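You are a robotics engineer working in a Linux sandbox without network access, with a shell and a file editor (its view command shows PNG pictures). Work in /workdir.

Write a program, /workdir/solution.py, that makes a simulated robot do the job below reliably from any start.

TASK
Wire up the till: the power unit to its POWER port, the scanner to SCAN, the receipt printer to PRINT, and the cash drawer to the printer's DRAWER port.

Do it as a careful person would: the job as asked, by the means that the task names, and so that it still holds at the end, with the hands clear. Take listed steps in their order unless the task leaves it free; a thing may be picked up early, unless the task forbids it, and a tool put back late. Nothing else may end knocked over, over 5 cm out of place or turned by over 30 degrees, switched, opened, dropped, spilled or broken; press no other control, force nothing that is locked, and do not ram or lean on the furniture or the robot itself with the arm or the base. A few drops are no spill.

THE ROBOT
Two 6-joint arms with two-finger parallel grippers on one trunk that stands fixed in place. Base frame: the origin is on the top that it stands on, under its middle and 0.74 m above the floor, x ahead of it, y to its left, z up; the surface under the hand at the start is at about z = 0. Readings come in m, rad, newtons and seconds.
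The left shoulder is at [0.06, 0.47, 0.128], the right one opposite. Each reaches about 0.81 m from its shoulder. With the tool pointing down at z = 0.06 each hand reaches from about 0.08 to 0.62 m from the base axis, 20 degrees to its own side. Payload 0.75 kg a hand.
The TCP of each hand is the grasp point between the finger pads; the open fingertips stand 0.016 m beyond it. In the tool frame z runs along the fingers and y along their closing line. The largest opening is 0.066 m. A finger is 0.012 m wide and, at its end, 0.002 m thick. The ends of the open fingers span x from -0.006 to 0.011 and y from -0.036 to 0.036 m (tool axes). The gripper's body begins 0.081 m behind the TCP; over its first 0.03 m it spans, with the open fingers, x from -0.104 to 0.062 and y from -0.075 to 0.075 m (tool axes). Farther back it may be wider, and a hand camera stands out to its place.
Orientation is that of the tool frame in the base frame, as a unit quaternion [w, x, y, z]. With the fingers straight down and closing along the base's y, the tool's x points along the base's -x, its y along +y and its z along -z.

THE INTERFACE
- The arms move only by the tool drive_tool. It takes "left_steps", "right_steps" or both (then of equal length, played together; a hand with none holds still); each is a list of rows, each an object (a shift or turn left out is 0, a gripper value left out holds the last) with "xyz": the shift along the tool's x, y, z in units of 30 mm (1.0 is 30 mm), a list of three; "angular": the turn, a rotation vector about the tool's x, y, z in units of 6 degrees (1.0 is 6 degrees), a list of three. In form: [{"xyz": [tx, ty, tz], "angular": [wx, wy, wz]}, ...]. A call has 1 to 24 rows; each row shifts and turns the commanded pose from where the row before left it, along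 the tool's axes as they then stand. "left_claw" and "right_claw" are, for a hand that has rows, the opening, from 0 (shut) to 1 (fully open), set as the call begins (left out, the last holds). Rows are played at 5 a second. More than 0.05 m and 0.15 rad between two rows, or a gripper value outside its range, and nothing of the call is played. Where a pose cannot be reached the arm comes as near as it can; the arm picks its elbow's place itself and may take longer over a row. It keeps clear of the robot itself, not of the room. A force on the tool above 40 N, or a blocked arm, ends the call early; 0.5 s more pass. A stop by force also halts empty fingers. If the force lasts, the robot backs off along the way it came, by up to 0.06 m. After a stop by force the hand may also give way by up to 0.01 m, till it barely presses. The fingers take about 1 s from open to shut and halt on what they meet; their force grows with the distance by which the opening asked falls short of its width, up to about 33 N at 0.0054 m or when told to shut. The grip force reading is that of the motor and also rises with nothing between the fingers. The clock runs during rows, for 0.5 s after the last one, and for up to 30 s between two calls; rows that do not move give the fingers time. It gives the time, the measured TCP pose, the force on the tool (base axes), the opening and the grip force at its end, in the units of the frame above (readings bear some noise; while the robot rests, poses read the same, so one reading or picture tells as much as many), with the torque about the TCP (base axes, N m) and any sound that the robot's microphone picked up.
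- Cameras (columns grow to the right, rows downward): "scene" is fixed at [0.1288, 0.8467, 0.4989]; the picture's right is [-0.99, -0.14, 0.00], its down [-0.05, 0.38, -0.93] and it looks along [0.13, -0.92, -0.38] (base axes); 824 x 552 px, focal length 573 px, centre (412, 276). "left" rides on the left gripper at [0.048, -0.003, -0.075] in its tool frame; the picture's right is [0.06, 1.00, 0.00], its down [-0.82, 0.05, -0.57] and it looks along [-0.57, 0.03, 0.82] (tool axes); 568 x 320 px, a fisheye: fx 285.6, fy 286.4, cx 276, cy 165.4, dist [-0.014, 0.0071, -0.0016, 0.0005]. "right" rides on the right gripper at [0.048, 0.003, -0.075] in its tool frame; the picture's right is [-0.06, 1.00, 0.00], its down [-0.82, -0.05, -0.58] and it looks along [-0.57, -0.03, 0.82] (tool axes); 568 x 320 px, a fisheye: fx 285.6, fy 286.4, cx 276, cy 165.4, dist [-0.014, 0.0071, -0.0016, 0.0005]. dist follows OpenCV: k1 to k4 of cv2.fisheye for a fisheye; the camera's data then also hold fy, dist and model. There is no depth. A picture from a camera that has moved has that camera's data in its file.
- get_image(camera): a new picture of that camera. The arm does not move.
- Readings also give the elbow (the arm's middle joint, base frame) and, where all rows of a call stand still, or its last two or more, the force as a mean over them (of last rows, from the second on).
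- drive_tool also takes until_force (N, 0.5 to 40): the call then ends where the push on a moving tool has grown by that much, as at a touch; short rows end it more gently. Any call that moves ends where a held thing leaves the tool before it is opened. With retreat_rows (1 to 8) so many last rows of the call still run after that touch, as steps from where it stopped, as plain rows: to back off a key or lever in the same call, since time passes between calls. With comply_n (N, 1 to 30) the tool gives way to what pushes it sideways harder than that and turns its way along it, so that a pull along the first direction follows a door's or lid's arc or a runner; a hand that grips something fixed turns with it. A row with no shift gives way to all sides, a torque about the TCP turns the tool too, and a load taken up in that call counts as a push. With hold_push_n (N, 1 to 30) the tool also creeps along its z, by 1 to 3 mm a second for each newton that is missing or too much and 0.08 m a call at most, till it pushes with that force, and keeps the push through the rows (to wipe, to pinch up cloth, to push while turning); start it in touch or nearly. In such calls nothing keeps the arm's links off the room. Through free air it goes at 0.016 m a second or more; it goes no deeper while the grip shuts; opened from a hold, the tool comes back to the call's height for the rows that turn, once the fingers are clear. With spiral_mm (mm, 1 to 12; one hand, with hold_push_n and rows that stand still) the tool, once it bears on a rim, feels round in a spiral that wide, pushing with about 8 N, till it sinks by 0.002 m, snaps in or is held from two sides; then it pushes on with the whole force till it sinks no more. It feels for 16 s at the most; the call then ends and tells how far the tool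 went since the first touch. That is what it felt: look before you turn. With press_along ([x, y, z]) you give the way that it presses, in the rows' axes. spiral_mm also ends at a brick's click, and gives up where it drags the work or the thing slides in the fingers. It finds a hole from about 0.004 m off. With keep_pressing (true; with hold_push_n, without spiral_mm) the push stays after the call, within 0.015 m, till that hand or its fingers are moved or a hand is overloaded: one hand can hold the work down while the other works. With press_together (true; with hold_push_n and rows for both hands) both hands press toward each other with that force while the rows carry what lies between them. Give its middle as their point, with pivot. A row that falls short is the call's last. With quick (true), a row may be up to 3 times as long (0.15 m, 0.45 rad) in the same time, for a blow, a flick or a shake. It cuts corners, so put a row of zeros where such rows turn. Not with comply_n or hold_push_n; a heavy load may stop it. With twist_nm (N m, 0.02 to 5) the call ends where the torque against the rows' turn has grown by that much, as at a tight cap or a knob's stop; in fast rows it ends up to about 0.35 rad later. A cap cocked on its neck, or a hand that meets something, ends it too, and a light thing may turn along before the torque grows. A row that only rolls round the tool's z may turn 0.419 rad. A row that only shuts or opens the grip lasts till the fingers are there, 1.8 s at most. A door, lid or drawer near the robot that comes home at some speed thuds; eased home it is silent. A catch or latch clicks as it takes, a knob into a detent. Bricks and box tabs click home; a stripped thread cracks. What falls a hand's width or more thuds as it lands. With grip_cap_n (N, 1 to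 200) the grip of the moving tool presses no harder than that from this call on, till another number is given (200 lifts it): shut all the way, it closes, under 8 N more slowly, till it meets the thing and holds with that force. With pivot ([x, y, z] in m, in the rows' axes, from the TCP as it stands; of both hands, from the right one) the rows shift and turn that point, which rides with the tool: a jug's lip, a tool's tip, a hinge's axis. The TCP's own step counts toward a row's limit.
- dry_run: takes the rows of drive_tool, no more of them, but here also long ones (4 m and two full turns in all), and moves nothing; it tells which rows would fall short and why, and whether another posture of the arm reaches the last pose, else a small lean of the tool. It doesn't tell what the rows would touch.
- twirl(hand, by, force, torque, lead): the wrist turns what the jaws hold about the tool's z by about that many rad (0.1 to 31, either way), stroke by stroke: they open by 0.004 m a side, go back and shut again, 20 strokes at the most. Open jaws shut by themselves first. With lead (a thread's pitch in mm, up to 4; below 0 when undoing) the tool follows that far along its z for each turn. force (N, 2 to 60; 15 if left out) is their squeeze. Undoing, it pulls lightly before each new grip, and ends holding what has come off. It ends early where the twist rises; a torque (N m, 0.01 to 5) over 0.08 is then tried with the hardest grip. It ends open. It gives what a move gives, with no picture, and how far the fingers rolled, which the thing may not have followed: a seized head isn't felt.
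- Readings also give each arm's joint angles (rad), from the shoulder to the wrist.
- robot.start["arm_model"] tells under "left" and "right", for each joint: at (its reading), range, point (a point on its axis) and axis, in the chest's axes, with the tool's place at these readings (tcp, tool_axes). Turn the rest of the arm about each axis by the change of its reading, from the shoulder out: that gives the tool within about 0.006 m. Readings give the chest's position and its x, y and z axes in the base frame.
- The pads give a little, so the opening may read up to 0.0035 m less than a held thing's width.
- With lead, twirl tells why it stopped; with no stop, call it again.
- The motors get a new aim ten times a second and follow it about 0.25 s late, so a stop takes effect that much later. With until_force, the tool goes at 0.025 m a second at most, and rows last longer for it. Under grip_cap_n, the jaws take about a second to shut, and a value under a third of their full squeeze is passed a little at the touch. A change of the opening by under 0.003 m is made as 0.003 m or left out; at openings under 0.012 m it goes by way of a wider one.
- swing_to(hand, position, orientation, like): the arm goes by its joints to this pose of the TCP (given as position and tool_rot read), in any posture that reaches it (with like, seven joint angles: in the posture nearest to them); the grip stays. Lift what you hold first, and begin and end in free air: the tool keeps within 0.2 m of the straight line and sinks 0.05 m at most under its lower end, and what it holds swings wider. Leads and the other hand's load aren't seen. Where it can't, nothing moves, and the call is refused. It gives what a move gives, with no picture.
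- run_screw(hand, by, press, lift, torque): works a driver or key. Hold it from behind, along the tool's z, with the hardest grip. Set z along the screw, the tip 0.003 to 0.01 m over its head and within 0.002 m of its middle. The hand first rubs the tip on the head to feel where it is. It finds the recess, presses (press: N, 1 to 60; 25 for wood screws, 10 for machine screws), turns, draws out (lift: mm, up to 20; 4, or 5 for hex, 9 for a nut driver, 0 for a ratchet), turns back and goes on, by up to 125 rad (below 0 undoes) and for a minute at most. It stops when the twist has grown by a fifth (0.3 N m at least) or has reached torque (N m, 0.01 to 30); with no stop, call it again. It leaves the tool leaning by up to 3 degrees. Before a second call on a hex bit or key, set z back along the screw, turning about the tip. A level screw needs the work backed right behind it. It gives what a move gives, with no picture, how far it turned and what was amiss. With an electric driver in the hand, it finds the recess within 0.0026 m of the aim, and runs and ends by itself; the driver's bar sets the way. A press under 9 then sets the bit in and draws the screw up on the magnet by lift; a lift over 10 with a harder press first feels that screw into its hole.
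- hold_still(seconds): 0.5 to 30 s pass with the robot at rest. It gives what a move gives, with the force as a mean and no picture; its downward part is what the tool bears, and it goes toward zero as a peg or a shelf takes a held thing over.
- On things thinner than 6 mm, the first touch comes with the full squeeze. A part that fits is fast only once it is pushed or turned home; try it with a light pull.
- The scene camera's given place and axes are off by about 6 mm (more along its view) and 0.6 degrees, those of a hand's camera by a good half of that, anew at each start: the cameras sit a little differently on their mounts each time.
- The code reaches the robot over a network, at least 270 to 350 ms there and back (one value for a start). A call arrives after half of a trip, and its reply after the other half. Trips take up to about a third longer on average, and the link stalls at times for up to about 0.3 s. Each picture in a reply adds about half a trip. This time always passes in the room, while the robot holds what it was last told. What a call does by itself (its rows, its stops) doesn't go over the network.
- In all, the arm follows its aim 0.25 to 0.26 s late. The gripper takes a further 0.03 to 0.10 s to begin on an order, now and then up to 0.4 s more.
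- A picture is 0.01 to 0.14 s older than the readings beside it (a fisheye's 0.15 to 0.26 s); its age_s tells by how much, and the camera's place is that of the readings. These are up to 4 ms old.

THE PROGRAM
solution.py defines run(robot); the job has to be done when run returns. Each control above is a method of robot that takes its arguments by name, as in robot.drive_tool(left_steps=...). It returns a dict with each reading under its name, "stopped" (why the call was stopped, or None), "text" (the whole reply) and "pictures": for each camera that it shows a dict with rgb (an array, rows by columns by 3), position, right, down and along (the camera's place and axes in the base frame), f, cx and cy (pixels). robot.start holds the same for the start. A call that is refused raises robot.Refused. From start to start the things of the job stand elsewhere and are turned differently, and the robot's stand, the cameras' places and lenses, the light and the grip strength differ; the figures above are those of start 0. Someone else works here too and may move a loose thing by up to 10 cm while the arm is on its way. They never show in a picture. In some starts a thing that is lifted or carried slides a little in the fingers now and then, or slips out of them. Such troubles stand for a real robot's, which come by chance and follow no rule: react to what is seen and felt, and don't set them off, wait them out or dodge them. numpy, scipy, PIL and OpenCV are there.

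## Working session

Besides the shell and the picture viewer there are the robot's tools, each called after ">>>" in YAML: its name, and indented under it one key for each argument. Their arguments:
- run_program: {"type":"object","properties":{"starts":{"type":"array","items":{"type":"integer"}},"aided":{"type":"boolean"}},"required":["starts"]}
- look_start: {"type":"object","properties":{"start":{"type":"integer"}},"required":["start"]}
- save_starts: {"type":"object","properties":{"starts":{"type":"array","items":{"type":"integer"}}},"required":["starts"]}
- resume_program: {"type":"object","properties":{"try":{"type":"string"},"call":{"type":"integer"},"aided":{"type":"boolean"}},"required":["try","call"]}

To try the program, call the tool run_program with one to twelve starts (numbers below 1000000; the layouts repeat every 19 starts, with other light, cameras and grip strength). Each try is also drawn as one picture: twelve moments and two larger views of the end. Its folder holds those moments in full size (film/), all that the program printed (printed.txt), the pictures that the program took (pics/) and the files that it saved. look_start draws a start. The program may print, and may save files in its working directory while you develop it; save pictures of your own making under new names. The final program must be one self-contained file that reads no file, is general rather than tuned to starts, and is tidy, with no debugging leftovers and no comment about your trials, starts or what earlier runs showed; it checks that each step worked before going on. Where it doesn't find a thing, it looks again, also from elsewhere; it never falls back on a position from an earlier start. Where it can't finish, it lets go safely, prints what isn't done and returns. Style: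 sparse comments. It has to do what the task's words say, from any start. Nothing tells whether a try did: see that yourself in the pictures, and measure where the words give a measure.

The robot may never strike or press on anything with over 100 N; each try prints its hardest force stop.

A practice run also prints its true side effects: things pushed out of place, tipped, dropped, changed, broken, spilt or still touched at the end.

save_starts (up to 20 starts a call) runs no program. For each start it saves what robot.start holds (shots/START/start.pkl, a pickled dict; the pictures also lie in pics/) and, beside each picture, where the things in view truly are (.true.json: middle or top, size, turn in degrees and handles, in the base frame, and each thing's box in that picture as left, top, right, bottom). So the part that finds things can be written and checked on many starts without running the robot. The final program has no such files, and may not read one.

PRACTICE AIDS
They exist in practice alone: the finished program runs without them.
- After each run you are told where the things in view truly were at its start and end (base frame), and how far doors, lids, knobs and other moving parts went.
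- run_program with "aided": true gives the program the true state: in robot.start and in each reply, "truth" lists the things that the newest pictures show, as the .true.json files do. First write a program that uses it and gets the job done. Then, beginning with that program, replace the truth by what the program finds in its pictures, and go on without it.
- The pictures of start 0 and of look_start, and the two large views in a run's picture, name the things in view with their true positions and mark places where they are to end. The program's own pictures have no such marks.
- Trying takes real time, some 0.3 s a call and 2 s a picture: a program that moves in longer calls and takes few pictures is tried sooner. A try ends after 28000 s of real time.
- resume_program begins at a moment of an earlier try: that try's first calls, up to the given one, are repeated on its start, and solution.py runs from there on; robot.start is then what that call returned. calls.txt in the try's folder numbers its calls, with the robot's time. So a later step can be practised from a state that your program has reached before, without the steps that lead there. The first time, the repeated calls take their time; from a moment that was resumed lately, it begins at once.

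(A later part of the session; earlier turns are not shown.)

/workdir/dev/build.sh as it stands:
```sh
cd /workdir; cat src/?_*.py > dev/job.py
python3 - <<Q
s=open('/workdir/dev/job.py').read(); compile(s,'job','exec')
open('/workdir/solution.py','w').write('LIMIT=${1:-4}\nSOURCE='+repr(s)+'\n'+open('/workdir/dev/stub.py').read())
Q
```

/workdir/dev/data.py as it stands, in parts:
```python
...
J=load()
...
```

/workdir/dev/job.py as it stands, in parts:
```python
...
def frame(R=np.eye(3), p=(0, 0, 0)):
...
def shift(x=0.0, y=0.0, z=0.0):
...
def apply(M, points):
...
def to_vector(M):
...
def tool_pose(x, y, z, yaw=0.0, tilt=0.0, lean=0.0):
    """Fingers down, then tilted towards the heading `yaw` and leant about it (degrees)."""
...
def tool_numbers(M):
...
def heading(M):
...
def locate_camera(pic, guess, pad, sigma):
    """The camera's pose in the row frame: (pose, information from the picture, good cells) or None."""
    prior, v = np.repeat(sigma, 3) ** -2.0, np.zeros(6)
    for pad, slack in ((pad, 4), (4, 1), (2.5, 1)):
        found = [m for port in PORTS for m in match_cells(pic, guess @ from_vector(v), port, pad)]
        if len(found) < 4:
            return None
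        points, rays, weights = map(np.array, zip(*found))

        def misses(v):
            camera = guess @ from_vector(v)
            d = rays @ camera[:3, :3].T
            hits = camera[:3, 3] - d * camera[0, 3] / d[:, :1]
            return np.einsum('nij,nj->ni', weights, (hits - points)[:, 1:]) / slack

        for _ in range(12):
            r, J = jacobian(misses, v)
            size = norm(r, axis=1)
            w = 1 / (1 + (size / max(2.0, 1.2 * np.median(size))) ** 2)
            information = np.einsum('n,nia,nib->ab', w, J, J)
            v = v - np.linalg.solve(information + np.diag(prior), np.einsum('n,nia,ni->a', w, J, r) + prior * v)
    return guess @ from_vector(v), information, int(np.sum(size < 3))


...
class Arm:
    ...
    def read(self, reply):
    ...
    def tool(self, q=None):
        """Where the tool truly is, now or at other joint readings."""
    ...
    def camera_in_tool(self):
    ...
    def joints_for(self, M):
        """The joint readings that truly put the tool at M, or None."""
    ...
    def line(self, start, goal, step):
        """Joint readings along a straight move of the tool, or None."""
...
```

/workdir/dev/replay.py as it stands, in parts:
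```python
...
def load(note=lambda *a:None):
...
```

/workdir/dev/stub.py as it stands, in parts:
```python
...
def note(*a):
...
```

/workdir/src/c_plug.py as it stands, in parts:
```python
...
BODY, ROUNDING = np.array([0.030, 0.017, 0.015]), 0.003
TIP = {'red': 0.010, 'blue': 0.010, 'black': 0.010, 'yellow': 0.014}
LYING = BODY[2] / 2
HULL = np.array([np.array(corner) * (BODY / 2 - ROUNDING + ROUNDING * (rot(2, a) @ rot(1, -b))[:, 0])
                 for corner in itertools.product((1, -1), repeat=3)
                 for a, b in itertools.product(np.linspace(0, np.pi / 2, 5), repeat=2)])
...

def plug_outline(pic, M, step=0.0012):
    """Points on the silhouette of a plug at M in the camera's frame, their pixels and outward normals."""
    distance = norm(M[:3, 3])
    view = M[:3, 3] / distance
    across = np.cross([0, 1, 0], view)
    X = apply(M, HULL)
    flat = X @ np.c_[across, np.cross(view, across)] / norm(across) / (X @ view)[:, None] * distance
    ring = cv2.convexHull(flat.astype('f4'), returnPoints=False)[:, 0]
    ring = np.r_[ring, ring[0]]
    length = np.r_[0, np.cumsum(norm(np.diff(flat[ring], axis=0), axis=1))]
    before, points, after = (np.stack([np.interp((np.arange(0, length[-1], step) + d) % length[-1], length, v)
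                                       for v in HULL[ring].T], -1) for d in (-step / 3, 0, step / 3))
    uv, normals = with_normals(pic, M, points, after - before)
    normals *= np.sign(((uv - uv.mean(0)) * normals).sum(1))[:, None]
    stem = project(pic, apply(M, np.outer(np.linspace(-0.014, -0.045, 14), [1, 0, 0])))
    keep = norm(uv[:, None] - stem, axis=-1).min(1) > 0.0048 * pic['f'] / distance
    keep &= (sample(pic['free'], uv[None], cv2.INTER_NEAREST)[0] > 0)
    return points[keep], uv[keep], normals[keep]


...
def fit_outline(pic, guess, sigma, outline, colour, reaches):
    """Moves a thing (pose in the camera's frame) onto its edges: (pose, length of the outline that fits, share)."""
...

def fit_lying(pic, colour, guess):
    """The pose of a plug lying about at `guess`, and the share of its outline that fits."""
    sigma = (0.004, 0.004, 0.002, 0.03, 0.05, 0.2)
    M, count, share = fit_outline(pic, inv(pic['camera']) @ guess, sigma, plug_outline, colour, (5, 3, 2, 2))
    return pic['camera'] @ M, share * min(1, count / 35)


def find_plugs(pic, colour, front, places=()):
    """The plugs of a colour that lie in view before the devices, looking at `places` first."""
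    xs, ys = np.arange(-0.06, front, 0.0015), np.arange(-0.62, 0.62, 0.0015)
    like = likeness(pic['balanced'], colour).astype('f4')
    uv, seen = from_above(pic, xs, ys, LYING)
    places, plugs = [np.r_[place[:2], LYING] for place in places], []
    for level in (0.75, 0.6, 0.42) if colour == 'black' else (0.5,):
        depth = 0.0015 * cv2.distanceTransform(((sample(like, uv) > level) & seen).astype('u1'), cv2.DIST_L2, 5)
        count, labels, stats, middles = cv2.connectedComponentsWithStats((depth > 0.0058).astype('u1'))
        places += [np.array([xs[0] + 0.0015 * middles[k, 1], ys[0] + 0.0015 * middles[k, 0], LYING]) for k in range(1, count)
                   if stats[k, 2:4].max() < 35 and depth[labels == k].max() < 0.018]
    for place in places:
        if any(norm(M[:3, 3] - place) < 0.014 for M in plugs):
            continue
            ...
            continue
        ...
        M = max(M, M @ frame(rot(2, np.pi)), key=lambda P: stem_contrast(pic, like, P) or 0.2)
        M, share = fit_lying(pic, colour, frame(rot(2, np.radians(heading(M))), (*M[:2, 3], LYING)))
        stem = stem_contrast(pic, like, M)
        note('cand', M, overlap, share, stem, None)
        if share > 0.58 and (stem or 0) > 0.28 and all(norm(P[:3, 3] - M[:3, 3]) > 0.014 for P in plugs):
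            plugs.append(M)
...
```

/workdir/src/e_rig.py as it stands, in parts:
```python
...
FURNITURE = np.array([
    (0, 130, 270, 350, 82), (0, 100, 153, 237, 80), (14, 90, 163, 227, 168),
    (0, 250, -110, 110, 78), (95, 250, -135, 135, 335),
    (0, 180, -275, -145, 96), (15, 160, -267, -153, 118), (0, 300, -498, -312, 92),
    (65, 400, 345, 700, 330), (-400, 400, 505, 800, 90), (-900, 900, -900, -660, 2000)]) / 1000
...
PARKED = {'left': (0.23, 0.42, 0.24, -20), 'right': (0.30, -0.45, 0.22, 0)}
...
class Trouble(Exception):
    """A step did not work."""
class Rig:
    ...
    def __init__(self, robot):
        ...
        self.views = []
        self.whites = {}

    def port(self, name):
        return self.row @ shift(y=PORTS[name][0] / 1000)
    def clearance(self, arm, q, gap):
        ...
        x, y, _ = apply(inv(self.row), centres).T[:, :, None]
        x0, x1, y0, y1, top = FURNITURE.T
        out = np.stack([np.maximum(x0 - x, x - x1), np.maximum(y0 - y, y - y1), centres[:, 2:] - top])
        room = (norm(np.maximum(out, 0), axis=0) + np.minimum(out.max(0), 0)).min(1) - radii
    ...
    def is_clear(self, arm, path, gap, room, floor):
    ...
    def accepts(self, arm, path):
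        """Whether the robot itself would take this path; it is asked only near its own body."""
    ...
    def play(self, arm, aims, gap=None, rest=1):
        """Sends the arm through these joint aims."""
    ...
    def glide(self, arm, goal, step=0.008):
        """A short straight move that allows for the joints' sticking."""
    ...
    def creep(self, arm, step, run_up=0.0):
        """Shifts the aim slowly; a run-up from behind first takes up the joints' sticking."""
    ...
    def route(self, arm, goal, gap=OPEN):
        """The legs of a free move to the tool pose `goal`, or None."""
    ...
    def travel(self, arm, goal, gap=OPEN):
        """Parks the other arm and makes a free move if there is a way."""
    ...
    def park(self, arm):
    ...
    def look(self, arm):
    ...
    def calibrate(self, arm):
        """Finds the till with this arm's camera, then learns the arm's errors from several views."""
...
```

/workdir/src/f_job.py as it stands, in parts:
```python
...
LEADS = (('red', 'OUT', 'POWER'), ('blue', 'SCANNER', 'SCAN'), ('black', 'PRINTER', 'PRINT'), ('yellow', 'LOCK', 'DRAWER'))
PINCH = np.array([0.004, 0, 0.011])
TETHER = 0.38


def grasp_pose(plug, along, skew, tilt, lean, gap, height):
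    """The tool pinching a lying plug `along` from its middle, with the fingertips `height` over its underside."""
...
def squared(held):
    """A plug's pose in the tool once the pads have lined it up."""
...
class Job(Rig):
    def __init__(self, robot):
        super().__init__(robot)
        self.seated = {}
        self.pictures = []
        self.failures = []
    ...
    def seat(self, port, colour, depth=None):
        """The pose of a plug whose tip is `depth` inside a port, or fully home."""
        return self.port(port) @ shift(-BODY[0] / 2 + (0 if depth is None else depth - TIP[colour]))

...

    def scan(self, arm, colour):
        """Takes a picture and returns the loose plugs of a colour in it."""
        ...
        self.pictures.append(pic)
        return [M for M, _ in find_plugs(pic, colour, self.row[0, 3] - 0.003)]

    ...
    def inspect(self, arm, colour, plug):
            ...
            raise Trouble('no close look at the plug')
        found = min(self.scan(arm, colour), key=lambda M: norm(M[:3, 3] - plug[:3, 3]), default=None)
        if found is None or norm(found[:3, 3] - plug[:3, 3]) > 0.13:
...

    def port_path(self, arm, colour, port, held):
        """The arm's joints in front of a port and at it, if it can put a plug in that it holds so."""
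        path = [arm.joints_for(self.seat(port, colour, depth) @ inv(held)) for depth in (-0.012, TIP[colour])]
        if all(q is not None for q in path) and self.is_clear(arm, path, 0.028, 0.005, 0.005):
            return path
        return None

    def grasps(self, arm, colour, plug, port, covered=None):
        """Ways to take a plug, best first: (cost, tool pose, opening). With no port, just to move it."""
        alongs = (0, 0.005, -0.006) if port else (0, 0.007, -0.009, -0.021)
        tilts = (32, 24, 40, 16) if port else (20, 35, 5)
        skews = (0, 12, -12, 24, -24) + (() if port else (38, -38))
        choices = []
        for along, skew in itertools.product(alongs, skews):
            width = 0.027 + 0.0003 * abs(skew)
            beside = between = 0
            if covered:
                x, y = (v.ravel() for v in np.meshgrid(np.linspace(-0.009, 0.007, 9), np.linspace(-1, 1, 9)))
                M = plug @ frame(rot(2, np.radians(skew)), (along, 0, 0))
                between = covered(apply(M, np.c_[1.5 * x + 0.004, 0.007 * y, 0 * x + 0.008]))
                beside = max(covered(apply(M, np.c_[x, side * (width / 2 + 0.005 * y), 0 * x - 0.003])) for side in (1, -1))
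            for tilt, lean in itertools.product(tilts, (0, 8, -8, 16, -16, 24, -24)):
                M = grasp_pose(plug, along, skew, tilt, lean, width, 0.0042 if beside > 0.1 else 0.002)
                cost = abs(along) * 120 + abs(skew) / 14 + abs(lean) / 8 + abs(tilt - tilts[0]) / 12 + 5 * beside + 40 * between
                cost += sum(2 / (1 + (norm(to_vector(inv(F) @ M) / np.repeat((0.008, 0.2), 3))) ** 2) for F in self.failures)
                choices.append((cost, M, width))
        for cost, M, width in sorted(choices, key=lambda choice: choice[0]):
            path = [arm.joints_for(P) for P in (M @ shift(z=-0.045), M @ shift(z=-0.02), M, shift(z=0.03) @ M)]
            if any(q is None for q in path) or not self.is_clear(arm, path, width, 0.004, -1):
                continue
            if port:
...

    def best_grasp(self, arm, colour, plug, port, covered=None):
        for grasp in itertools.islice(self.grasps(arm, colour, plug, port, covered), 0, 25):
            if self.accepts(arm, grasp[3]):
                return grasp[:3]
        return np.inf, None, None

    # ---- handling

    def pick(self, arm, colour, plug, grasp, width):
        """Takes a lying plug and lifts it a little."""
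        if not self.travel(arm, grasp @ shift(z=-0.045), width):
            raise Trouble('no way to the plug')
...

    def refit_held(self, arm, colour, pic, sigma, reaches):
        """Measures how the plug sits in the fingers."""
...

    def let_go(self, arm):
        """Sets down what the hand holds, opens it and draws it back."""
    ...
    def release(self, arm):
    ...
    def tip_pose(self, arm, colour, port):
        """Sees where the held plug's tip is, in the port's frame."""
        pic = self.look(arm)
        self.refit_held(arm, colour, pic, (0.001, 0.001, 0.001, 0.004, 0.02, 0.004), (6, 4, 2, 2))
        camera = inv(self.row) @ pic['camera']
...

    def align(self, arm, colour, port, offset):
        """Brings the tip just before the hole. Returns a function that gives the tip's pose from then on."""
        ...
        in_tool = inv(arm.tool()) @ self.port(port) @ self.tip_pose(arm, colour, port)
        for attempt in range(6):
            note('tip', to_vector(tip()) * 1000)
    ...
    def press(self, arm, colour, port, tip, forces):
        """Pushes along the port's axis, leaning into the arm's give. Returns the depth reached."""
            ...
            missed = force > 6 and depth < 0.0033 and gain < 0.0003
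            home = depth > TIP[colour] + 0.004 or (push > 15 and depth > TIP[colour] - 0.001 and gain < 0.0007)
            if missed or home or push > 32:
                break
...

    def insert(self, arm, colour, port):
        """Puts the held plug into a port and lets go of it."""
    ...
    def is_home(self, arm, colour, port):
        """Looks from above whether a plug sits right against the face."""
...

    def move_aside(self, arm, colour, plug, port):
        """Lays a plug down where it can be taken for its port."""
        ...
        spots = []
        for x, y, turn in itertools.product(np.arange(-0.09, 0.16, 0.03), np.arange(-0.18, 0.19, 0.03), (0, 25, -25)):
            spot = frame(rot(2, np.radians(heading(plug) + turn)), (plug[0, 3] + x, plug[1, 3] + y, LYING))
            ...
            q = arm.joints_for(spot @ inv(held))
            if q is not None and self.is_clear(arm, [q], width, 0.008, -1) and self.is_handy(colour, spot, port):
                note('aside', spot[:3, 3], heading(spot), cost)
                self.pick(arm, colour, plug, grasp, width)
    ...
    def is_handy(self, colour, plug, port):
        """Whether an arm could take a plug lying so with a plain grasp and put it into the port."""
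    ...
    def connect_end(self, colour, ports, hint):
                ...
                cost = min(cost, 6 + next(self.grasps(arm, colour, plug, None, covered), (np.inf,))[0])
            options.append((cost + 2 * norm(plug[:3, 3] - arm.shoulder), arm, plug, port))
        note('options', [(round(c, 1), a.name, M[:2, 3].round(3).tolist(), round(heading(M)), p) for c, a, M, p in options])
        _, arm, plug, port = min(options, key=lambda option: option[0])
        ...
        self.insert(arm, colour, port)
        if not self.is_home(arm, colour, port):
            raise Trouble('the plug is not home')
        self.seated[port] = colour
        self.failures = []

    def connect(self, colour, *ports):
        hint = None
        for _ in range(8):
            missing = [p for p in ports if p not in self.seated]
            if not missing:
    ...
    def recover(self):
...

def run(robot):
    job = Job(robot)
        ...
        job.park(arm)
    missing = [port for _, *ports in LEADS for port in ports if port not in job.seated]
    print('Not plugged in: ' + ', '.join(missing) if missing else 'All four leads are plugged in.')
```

View /workdir/view/a.jpg

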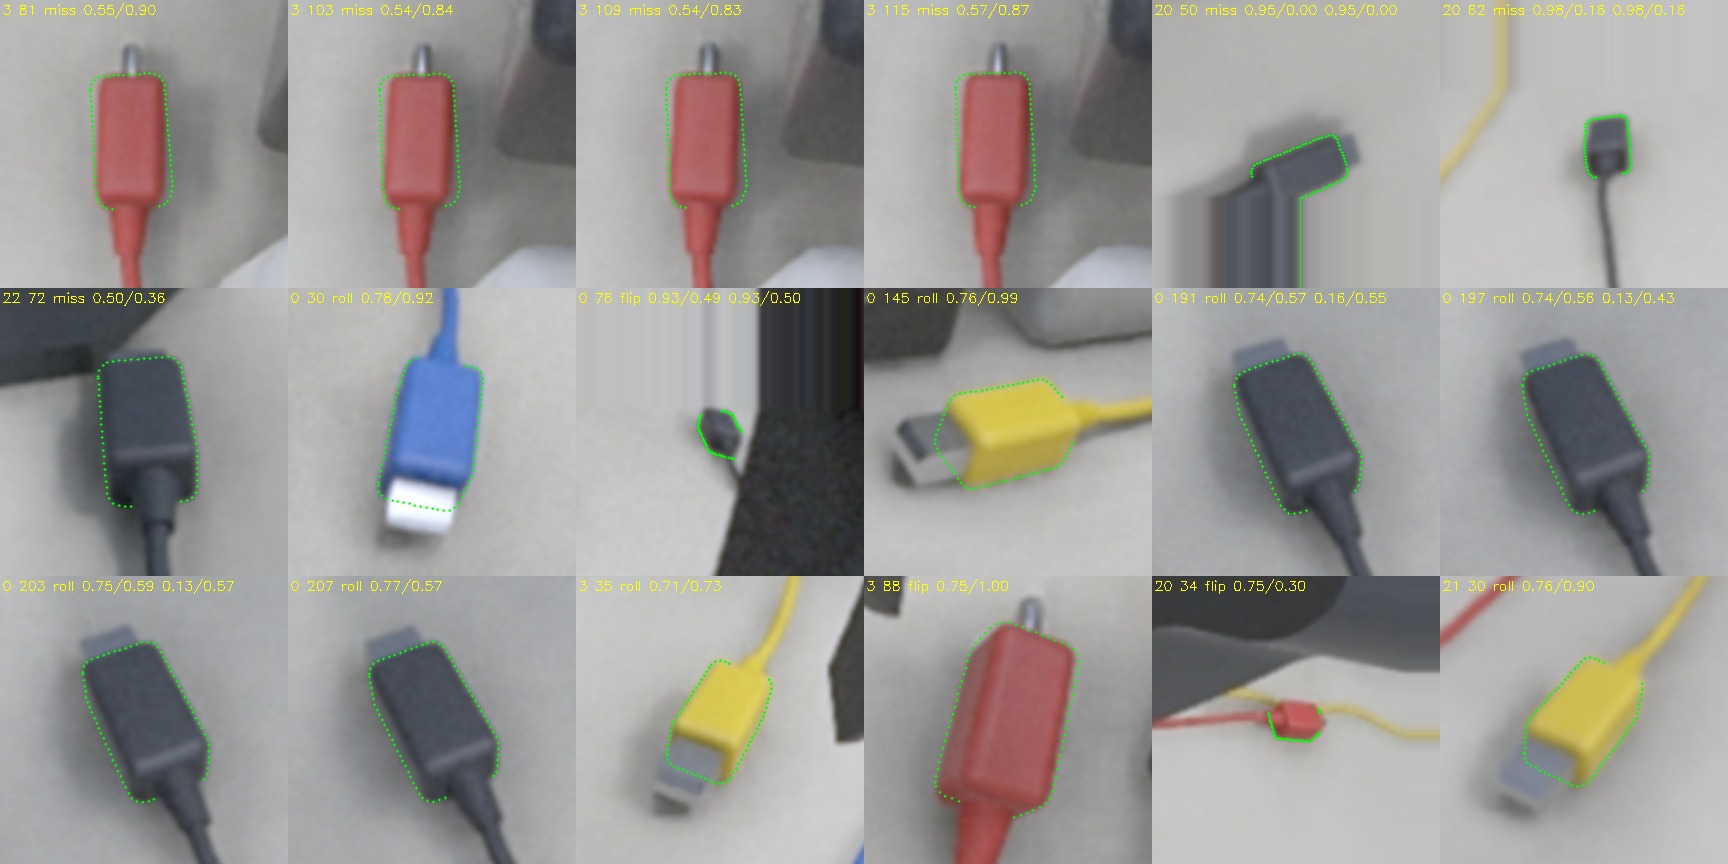

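```bash
cd /workdir; python3 - <<'E'
s=open('src/c_plug.py').read()
a=s.index("def fit_lying"); b=s.index("def find_plugs")
s=s[:a]+'''def fit_lying(pic, colour, guess):
    """A plug that lies flat or on its side about at `guess`: its level pose, and the share of its outline that fits."""
    fits = []
    for rolled in (0, 1):
        start = frame(rot(2, np.radians(heading(guess))), (*guess[:2, 3], BODY[2 - rolled] / 2))
        outline = functools.partial(plug_outline, hull=HULL[:, (0, 1 + rolled, 2 - rolled)])
        M, count, share = fit_outline(pic, inv(pic['camera']) @ start, (0.004, 0.004, 0.002, 0.03, 0.05, 0.2),
                                      outline, colour, (5, 3, 2, 2))
        fits.append((pic['camera'] @ M, share * min(1, count / 35) - 0.15 * rolled))
    return max(fits, key=lambda fit: fit[1])


'''+s[b:]
s=s.replace("def plug_outline(pic, M, step=0.0012):","def plug_outline(pic, M, hull=HULL, step=0.0012):").replace("X = apply(M, HULL)\n    flat","X = apply(M, hull)\n    flat").replace("for v in HULL[ring].T","for v in hull[ring].T")
s=s.replace("""        M, share = fit_lying(pic, colour, frame(rot(2, np.radians(heading(M))), (*M[:2, 3], LYING)))
""","""        M, share = fit_lying(pic, colour, M)
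""")
s=s.replace("""def find_plugs(pic, colour, front, places=()):
    \"\"\"The plugs of a colour that lie in view before the devices, looking at `places` first.\"\"\"""","""def find_plugs(pic, colour, front, expected=None):
    \"\"\"The plugs of a colour that lie in view before the devices; an expected one may be less distinct.\"\"\"""")
s=s.replace("    places, plugs = [np.r_[place[:2], LYING] for place in places], []\n","    places, plugs = [], []\n")
s=s.replace("    for place in places:\n        if any(","    for k, place in enumerate(places + ([] if expected is None else [np.r_[expected[:2, 3], LYING]])):\n        if any(")
s=s.replace("if share > 0.58 and (stem","if share > (0.58 if k < len(places) else 0.4) and (stem")
open('src/c_plug.py','w').write(s)
E
sed -n '/^def find_plugs/,$p' src/c_plug.py; python3 - <<'E'
import json,glob
for k in range(19):
    T={}
    for f in glob.glob(f'/workdir/shots/{k}/pics/*.true.json'):
        d=json.load(open(f)); d=d if isinstance(d,list) else d.get('things',d)
        for t in d:
            if t['name'].endswith('plug') or t['name'] in('till','cash register'): T[(t['name'],round(t['centre'][0]*1000),round(t['centre'][1]*1000))]=round(t.get('yaw',0)+90)
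    print(k,' '.join(f'{n[:3]}({x},{y},{h})' for (n,x,y),h in sorted(T.items())))
E
```

```text
def find_plugs(pic, colour, front, expected=None):
    """The plugs of a colour that lie in view before the devices; an expected one may be less distinct."""
    xs, ys = np.arange(-0.06, front, 0.0015), np.arange(-0.62, 0.62, 0.0015)
    like = likeness(pic['balanced'], colour).astype('f4')
    uv, seen = from_above(pic, xs, ys, LYING)
    places, plugs = [], []
    for level in (0.75, 0.6, 0.42) if colour == 'black' else (0.5,):
        depth = 0.0015 * cv2.distanceTransform(((sample(like, uv) > level) & seen).astype('u1'), cv2.DIST_L2, 5)
        count, labels, stats, middles = cv2.connectedComponentsWithStats((depth > 0.0058).astype('u1'))
        places += [np.array([xs[0] + 0.0015 * middles[k, 1], ys[0] + 0.0015 * middles[k, 0], LYING]) for k in range(1, count)
                   if stats[k, 2:4].max() < 35 and depth[labels == k].max() < 0.018]
    for k, place in enumerate(places + ([] if expected is None else [np.r_[expected[:2, 3], LYING]])):
        if any(norm(M[:3, 3] - place) < 0.014 for M in plugs):
            continue
        overlap, guess = best_cover(pic, like, place)
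        if overlap < 0.35:
            continue
        M = fit_lying(pic, colour, guess)[0]
        M = max(M, M @ frame(rot(2, np.pi)), key=lambda P: stem_contrast(pic, like, P) or 0.2)
        M, share = fit_lying(pic, colour, M)
        stem = stem_contrast(pic, like, M)
        note('cand', M, overlap, share, stem, None)
        if share > (0.58 if k < len(places) else 0.4) and (stem or 0) > 0.28 and all(norm(P[:3, 3] - M[:3, 3]) > 0.014 for P in plugs):
            plugs.append(M)
    return plugs

0 bla(150,72,97) bla(206,-372,-83) blu(224,180,99) blu(295,-262,-81) red(332,-134,266) red(338,315,90) yel(309,-481,265) yel(350,-33,93)
1 bla(171,113,100) bla(236,-331,-82) blu(145,-66,255) blu(259,368,75) red(318,-161,267) red(344,287,87) yel(304,-475,266) yel(339,-25,86)
2 bla(229,81,120) bla(340,-348,-79) blu(216,328,92) blu(226,-120,-90) red(324,-3,267) red(347,445,87) yel(230,-286,264) yel(276,164,86)
3 bla(12,-340,262) bla(75,104,82) blu(82,-112,264) blu(153,329,78) red(216,-163,265) red(255,284,85) yel(145,-312,268) yel(163,139,88)
4 bla(76,-245,259) bla(161,195,79) blu(272,183,99) blu(339,-260,-81) red(334,402,90) red(336,-47,-90) yel(246,-406,267) yel(271,45,87)
5 bla(169,-261,-78) bla(191,178,92) blu(210,-207,265) blu(248,239,85) red(276,322,96) red(324,-124,-84) yel(128,62,99) yel(237,-376,-76)
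6 bla(109,-232,265) bla(147,214,85) blu(190,-211,255) blu(254,233,85) red(217,399,105) red(332,-34,-75) yel(202,-423,264) yel(249,26,84)
7 bla(190,105,92) bla(202,-343,-88) blu(245,280,90) blu(246,-168,-90) red(305,349,89) red(308,-98,-84) yel(273,-6,93) yel(316,-456,-85)
8 bla(179,114,92) bla(191,-334,-88) blu(203,243,102) blu(297,-195,-78) red(311,371,95) red(349,-76,-85) yel(280,57,92) yel(294,-395,-88)
9 bla(209,105,98) bla(273,-338,-80) blu(218,235,95) blu(267,-211,-83) red(206,418,100) red(282,-24,-80) yel(187,11,108) yel(259,-434,-88)
10 bla(50,196,105) bla(168,-236,-75) blu(147,230,101) blu(236,-209,-79) red(306,288,94) red(340,-160,-86) yel(246,-300,265) yel(289,150,85)
11 bla(216,227,110) bla(302,-212,-87) blu(161,-117,253) blu(288,312,74) red(320,-62,267) red(341,386,87) yel(288,109,97) yel(289,-333,-76)
12 bla(164,147,92) bla(179,-300,-88) blu(229,-105,267) blu(249,343,87) red(323,264,94) red(354,-183,-88) yel(327,9,90) yel(352,-443,-87)
13 bla(245,64,96) bla(301,-380,-83) blu(257,316,97) blu(312,-128,-84) red(300,-61,261) red(350,386,82) yel(251,-352,-89) yel(305,95,75)
14 bla(92,-248,263) bla(145,197,83) blu(266,323,100) blu(348,-118,-79) red(308,3,263) red(314,452,89) yel(243,-406,269) yel(251,46,89)
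15 bla(240,148,111) bla(324,-291,-82) blu(232,-183,265) blu(270,263,85) red(308,280,95) red(349,-167,-85) yel(260,43,99) yel(322,-405,-82)
16 bla(136,166,94) bla(167,-281,-86) blu(238,-222,265) blu(276,224,85) red(278,449,100) red(353,7,-80) yel(256,-323,266) yel(286,128,86)
17 bla(163,147,97) bla(220,-297,-83) blu(166,315,97) blu(223,-129,-83) red(310,352,93) red(330,-96,-87) yel(264,-40,102) yel(357,-482,-78)
18 bla(294,-353,262) bla(346,93,84) blu(310,-124,-81) blu(347,317,90) red(287,311,84) red(354,-129,-86) yel(358,-33,91) yel(364,-485,-89)
```

```bash
cd /workdir; python3 - <<'E'
s=open('src/f_job.py').read()
def rep(a,b,n=1):
    global s
    assert a in s,a
    s=s.replace(a,b,n)
def between(a,b,new):
    global s
    i=s.index(a); j=s.index(b,i); s=s[:i]+new+s[j:]
rep("TETHER = 0.38\n","TETHER = 0.38\nHOME = {colour: length + 0.001 for colour, length in TIP.items()}\n")
rep("        self.seated = {}\n","")
rep("shift(-BODY[0] / 2 + (0 if depth is None else depth - TIP[colour]))","shift((HOME[colour] if depth is None else depth) - TIP[colour] - BODY[0] / 2)")
rep("def scan(self, arm, colour):","def scan(self, arm, colour, expected=None):")
rep("return [M for M, _ in find_plugs(pic, colour, self.row[0, 3] - 0.003)]","return find_plugs(pic, colour, self.row[0, 3] - 0.003, expected)")
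rep("min(self.scan(arm, colour), key","min(self.scan(arm, colour, plug), key")
between("    def port_path(","    def grasps(",'''    def port_path(self, arm, colour, port, held):
        """The arm's joints in front of a port and at it, if it can put a plug in that it holds so."""
        path = [arm.joints_for(self.seat(port, colour, depth) @ inv(held)) for depth in (-0.022, HOME[colour])]
        if all(q is not None for q in path) and self.is_clear(arm, path, 0.028, 0.005, 0.005):
            return path
        return None

    def carry_legs(self, arm, start, end):
        """The legs of a low move between two tool poses that keeps off the devices, or None."""
        a, b = tool_numbers(start), tool_numbers(end)
        ways = itertools.product((0.06, 0.09, 0.04, 0.12, 0.02), (0.02, 0.045, 0.07), (0.5, 0, 1))
        asked = 0
        for back, rise, late in sorted(ways, key=lambda way: abs(way[0] - 0.07) + 2 * way[1] + 0.05 * abs(way[2] - 0.5)):
            x, z = self.row[0, 3] - back, max(a[2], b[2]) + rise
            over_a, over_b = np.r_[min(a[0], x), a[1], z, a[3:]], np.r_[min(b[0], x), b[1], z, b[3:]]
            turn = [] if late == 0.5 else [np.r_[over_b[:3], a[3:]] if late else np.r_[over_a[:3], b[3:]]]
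            stops, legs = [a, over_a, *turn, over_b, b], []
            for A, B in zip(stops, stops[1:]):
                legs.append(arm.line(tool_pose(*A), tool_pose(*B), 0.014))
                if not self.is_clear(arm, legs[-1], 0.018, 0 if A is a else 0.004 if B is b else 0.01, -0.002):
                    break
            else:
                if self.accepts(arm, sum(legs, [])):
                    return legs
                asked += 1
                if asked == 4:
                    break
        return None

''')
rep("tilts = (32, 24, 40, 16) if port else (20, 35, 5)","tilts = (32, 24, 40, 16) if port else (20, 35, 5, -15)")
rep("(() if port else (38, -38))","(() if port else (38, -38, 52, -52))")
rep("""            width = 0.027 + 0.0003 * abs(skew)
""","""            if abs(skew) > 45 and along > -0.015:
                continue
            width = 0.027 + 0.0003 * abs(skew) - 0.008 * (along < -0.015)
""")
between("    def best_grasp(","    # ---- handling",'''    def best_grasp(self, arm, colour, plug, port, covered=None):
        """The best grasp that the arm can get to and go on from: (cost, tool pose, opening)."""
        for cost, M, width, path in itertools.islice(self.grasps(arm, colour, plug, port, covered), 0, 60, 1):
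            if not self.accepts(arm, path) or not self.route(arm, M @ shift(z=-0.045), width):
                continue
            end = self.seat(port, colour, -0.022) @ inv(squared(inv(M) @ plug)) if port else shift(-0.02, 0, 0.02) @ M
            if self.carry_legs(arm, shift(z=0.02) @ M, end):
                return cost, M, width
        return np.inf, None, None

''')
between("    def pick(","    def refit_held(",'''    def grip(self, arm, plug, grasp):
        """Goes down from above a plug and closes the fingers on it."""
        self.glide(arm, grasp @ shift(z=-0.024))
        self.glide(arm, grasp @ shift(z=-0.009))
        for _ in range(2):
            self.creep(arm, (grasp - arm.tool())[:3, 3])
            note('descent', (arm.tool() - grasp)[:3, 3] * 1000, arm.force)
            if arm.tool()[2, 3] - grasp[2, 3] < 0.001:
                break
        if norm((arm.tool() - grasp)[:3, 3]) > 0.005:
            raise Trouble('the fingers did not get down')
        self.pictures = []
        arm.held = squared(inv(arm.tool()) @ plug)
        self.play(arm, [], 0, rest=5)
        note('gap', arm.gap)
        if not 0.003 < arm.gap < 0.0175:
            raise Trouble('the fingers did not close on the plug alone')

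    def pick(self, arm, colour, plug, grasp, width):
        """Takes a lying plug and lifts it a little."""
        if not self.travel(arm, grasp @ shift(z=-0.045), width):
            raise Trouble('no way to the plug')
        seen, share = fit_lying(self.look(arm), colour, plug)
        moved = to_vector(inv(plug) @ seen)
        note('hover', moved * 1000, share)
        if share < 0.3 or norm(moved[:2]) > 0.007 or abs(moved[5]) > 0.2:
            raise Trouble('the plug has moved')
        self.failures.append(grasp)
        self.grip(arm, seen, shift(*(seen - plug)[:2, 3]) @ grasp)
        self.glide(arm, shift(z=0.02) @ arm.tool())

''')
between("    def refit_held(","    def let_go(",'''    def refit_held(self, arm, colour, pic, afresh):
        """Measures how the plug sits in the fingers; it may have slid since the last look."""
        if arm.gap < 0.012:
            raise Trouble('the plug has slipped')
        eye = arm.camera_in_tool()
        sigma, reaches = (0.003, 0.001, 0.002, 0.01, 0.08, 0.01), (10, 6, 3, 2, 2)
        fits = [fit_outline(pic, inv(eye) @ arm.held @ slide, sigma, plug_outline, colour, reaches) for slide in SLIDES]
        M, count, share = max(fits, key=lambda fit: fit[1] - 1000 * norm((eye @ fit[0] - arm.held)[:3, 3]))
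        near = fit_outline(pic, inv(eye) @ arm.held, (0.001, 0.001, 0.001, 0.004, 0.02, 0.004), plug_outline, colour, (6, 4, 2, 2))
        note('held', afresh, arm.gap, 'wide', to_vector(inv(arm.held) @ eye @ M) * 1000, count, share, 'near', to_vector(inv(arm.held) @ eye @ near[0]) * 1000, *near[1:])
        if not afresh and count < near[1] + 8:
            M, count, share = near
        if count >= 15:
            arm.held = eye @ M
        elif afresh:
            raise Trouble('the plug is not seen in the fingers')

    def carry(self, arm, goal):
        """Brings the held plug to the pose `goal`."""
        legs = self.carry_legs(arm, arm.tool(arm.aim), goal @ inv(arm.held))
        if legs is None:
            raise Trouble('no way to carry the plug')
        for leg in legs:
            self.play(arm, leg, rest=0)
            if arm.gap < 0.003:
                raise Trouble('the plug has slipped out')

''')
rep("TETHER = 0.38\n","TETHER = 0.38\nSLIDES = [frame(rot(1, pitch), (x, 0, 0)) for x in (0, 0.005, -0.005) for pitch in (0, 0.25, -0.25)]\n")
rep("self.refit_held(arm, colour, pic, (0.001, 0.001, 0.001, 0.004, 0.02, 0.004), (6, 4, 2, 2))","self.refit_held(arm, colour, pic, False)")
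rep("home = depth > TIP[colour] + 0.004 or (push > 15 and depth > TIP[colour] - 0.001 and gain < 0.0007)","home = push > 15 and depth > HOME[colour] + (-0.0015 if gain < 0.0005 else 0.0002)")
rep("if missed or home or push > 32:","if missed or home or push > 32 or depth > HOME[colour] + 0.004:")
between("    def insert(","    def move_aside(",'''    def push_home(self, arm, colour, port, tip):
        """Presses the held plug in, harder each time, until it is seen to be home."""
        for forces in (range(0, 36, 5), (15, 25, 35), (15, 30, 42)):
            if self.press(arm, colour, port, tip, forces) < 0.0035:
                break
            depth = self.tip_pose(arm, colour, port)[0, 3]
            note('depth', depth * 1000)
            if depth > HOME[colour] - 0.0012:
                return True
        return False

    def insert(self, arm, colour, port):
        """Puts the held plug into a port and lets go of it."""
        self.refit_held(arm, colour, self.look(arm), True)
        self.carry(arm, self.seat(port, colour, -0.022))
        for offset in np.array([(0, 0), (0, 0), (0, 1.3), (0, -1.3), (1.3, 0), (-1.3, 0)]) / 1000:
            tip = self.align(arm, colour, port, offset)
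            if self.push_home(arm, colour, port, tip):
                return self.release(arm)
            self.glide(arm, shift(-0.022 - tip()[0, 3]) @ arm.tool())
        raise Trouble('the plug did not go home')

    def look_at_port(self, arm, colour, port):
        """Sees from above how far the plug in a port is short of home; None if there is no plug."""
        seat = self.seat(port, colour)
        for back, tilt in ((0.012, 12), (0.03, 25), (0.04, 35)):
            if self.travel(arm, shift(-back) @ tool_pose(*seat[:3, 3], 0, tilt) @ shift(z=-0.055), 0.04):
                pic = self.look(arm)
                fit = locate_camera(pic, inv(self.row) @ pic['camera'], 6, (0.002, 0.005))
                camera = self.row @ fit[0] if fit else pic['camera']
                fits = [fit_outline(pic, inv(camera) @ seat @ shift(-out), (0.003, 0.001, 0.0005, 0.01, 0.03, 0.03),
                                    plug_outline, colour, (6, 4, 3, 2)) for out in (0, 0.004, 0.008)]
                M, count, share = max(fits, key=lambda fit: fit[1])
                note('home', port, to_vector(inv(seat) @ camera @ M) * 1000, count, share)
                if share > 0.45:
                    return -(inv(seat) @ camera @ M)[0, 3]
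        return None

    def confirm(self, arm, colour, port):
        """Makes sure that the plug in a port is home, and pushes it again if not."""
        self.seated.pop(port, None)
        for _ in range(3):
            short = self.look_at_port(arm, colour, port)
            if short is None:
                break
            if short < 0.0018:
                self.seated[port] = colour
                return
            plug = self.seat(port, colour) @ shift(-short)
            grasp = grasp_pose(plug, -0.002, 0, 32, 0, 0.027, 0.002)
            if not self.travel(arm, grasp @ shift(z=-0.045), 0.027):
                break
            self.grip(arm, plug, grasp)
            self.push_home(arm, colour, port, self.tracker(arm, colour, port))
            self.release(arm)
        raise Trouble(f'no plug is home in {port}')

''')
between("    def align(","        for attempt in range(6):",'''    def tracker(self, arm, colour, port):
        """Looks at the held plug and returns a function that gives its tip's pose from the joint readings."""
        in_tool = inv(arm.tool()) @ self.port(port) @ self.tip_pose(arm, colour, port)
        return lambda: inv(self.port(port)) @ arm.tool() @ in_tool

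    def align(self, arm, colour, port, offset):
        """Brings the tip just before the hole and returns its tracker."""
        for depth in (-0.012, -0.005):
            tip = self.tracker(arm, colour, port)
            note('tip', to_vector(tip()) * 1000)
            move = self.port(port) @ shift(depth, *offset) @ inv(self.port(port) @ tip())
            self.glide(arm, move @ arm.tool(), step=0.003)
        tip = self.tracker(arm, colour, port)
''')
rep("for x, y, turn in itertools.product(np.arange(-0.09, 0.16, 0.03), np.arange(-0.18, 0.19, 0.03), (0, 25, -25)):",
    "turns = np.array((0, 25, -25, -50, -90)) * np.sign(heading(plug))\n        for x, y, turn in itertools.product(np.arange(-0.09, 0.16, 0.03), np.arange(-0.18, 0.19, 0.03), turns):")
rep("""            if q is not None and self.is_clear(arm, [q], width, 0.008, -1) and self.is_handy(colour, spot, port):
""","""            if (q is not None and self.is_clear(arm, [q], width, 0.008, -1) and self.is_handy(colour, spot, port)
                    and self.carry_legs(arm, shift(z=0.02) @ grasp, shift(z=0.012) @ spot @ inv(held))):
""")
rep("""            options.append((cost + 2 * norm(plug[:3, 3] - arm.shoulder), arm, plug, port))
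""","""            # A lead that is pushed rather than pulled can roll its other plug over.
            pushed = max(norm((M - plug)[:2, 3]) - norm((M - self.port(port))[:2, 3]) for M, _ in pairs)
            options.append((cost + 2 * norm(plug[:3, 3] - arm.shoulder) + 25 * max(pushed, 0), arm, plug, port))
""")
rep("""        if not self.is_home(arm, colour, port):
            raise Trouble('the plug is not home')
        self.seated[port] = colour
""","""        self.confirm(arm, colour, port)
""")
rep("for _ in range(8):\n            missing","for _ in range(12):\n            missing")
between("def run(robot):","    missing = [port",'''    def check_all(self):
        """Looks at every plug once more; those that have come out count as loose again."""
        for port in [port for port in PORTS if port in self.seated]:
            try:
                self.confirm(self.left if self.port(port)[1, 3] > 0.04 else self.right, self.seated[port], port)
            except Trouble as trouble:
                note('TROUBLE', trouble)
                self.recover()


def run(robot):
    job = Job(robot)
    try:
        for arm in (job.right, job.left):
            job.calibrate(arm)
        note('calib', job.row[:3, 3] * 1000, [(a.errors * 1000).round() for a in job.arms], [a.eye for a in job.arms])
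        for _ in range(3):
            for lead in LEADS:
                job.connect(*lead)
            job.check_all()
            if len(job.seated) == len(PORTS):
                break
    except Trouble as trouble:
        print('Stopped:', trouble)
    for arm in job.arms:
        try:
            job.park(arm)
        except Trouble as trouble:
            print(f'The {arm.name} arm is not parked: {trouble}')
''')
rep("                        continue\n\n\n    def check_all","                        continue\n\n    def check_all")
open('src/f_job.py','w').write(s)

s=open('src/e_rig.py').read()
rep("        self.whites = {}\n","        self.whites = {}\n        self.seated = {}\n")
rep("        x0, x1, y0, y1, top = FURNITURE.T\n","""        plugs = [(-0.042, 0, PORTS[port][0] / 1000 - 0.009, PORTS[port][0] / 1000 + 0.009, 0.04) for port in self.seated]
        x0, x1, y0, y1, top = np.vstack([FURNITURE, *plugs]).T
""")
open('src/e_rig.py','w').write(s)
s=open('src/c_plug.py').read()
rep("        note('cand', M, overlap, share, stem, None)\n","")
open('src/c_plug.py','w').write(s)
E
cat > dev/plan.py <<'E'
"""Offline planner test on the true start poses."""
from data import *
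import json,time
class Fake:
    class Refused(Exception): pass
    def __init__(s,st): s.start=st
    def dry_run(s,**k): return {'text':''}
def make(k):
    job=J.Job(Fake(pickle.load(open(f'/workdir/shots/{k}/start.pkl','rb')))); T={}
    for f in glob.glob(f'/workdir/shots/{k}/pics/*.true.json'):
        d=json.load(open(f)); d=d if isinstance(d,list) else d.get('things',d)
        for t in d: T[t['name'],round(t['centre'][1],2)]=t
    for a in job.arms: a.q=a.joints_for(J.tool_pose(*J.PARKED[a.name])); a.aim=a.q.copy()
    return job,list(T.values())
if __name__=='__main__':
    for k in range(19):
        job,T=make(k)
        if k==0: print({t['name']:t['centre'] for t in T})
        break
E
cd dev; python3 plan.py
```

```text
{'red lead': [0.338, 0.09, 0.003], 'red plug': [0.332, -0.134, 0.008], 'yellow lead': [0.334, -0.257, 0.003], 'yellow plug': [0.309, -0.481, 0.008], 'blue lead': [0.259, -0.041, 0.003], 'blue plug': [0.295, -0.262, 0.008], 'black lead': [0.178, -0.15, 0.003], 'black plug': [0.206, -0.372, 0.008]}
```

```bash
cd /workdir; rm -rf runs/00[2-9]_* runs/01[0-4]_*; sh dev/build.sh 5; python3 -m pyflakes dev/job.py 2>&1 | grep -v "'note'" | head
```

```text
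python3.13: No module named pyflakes
```

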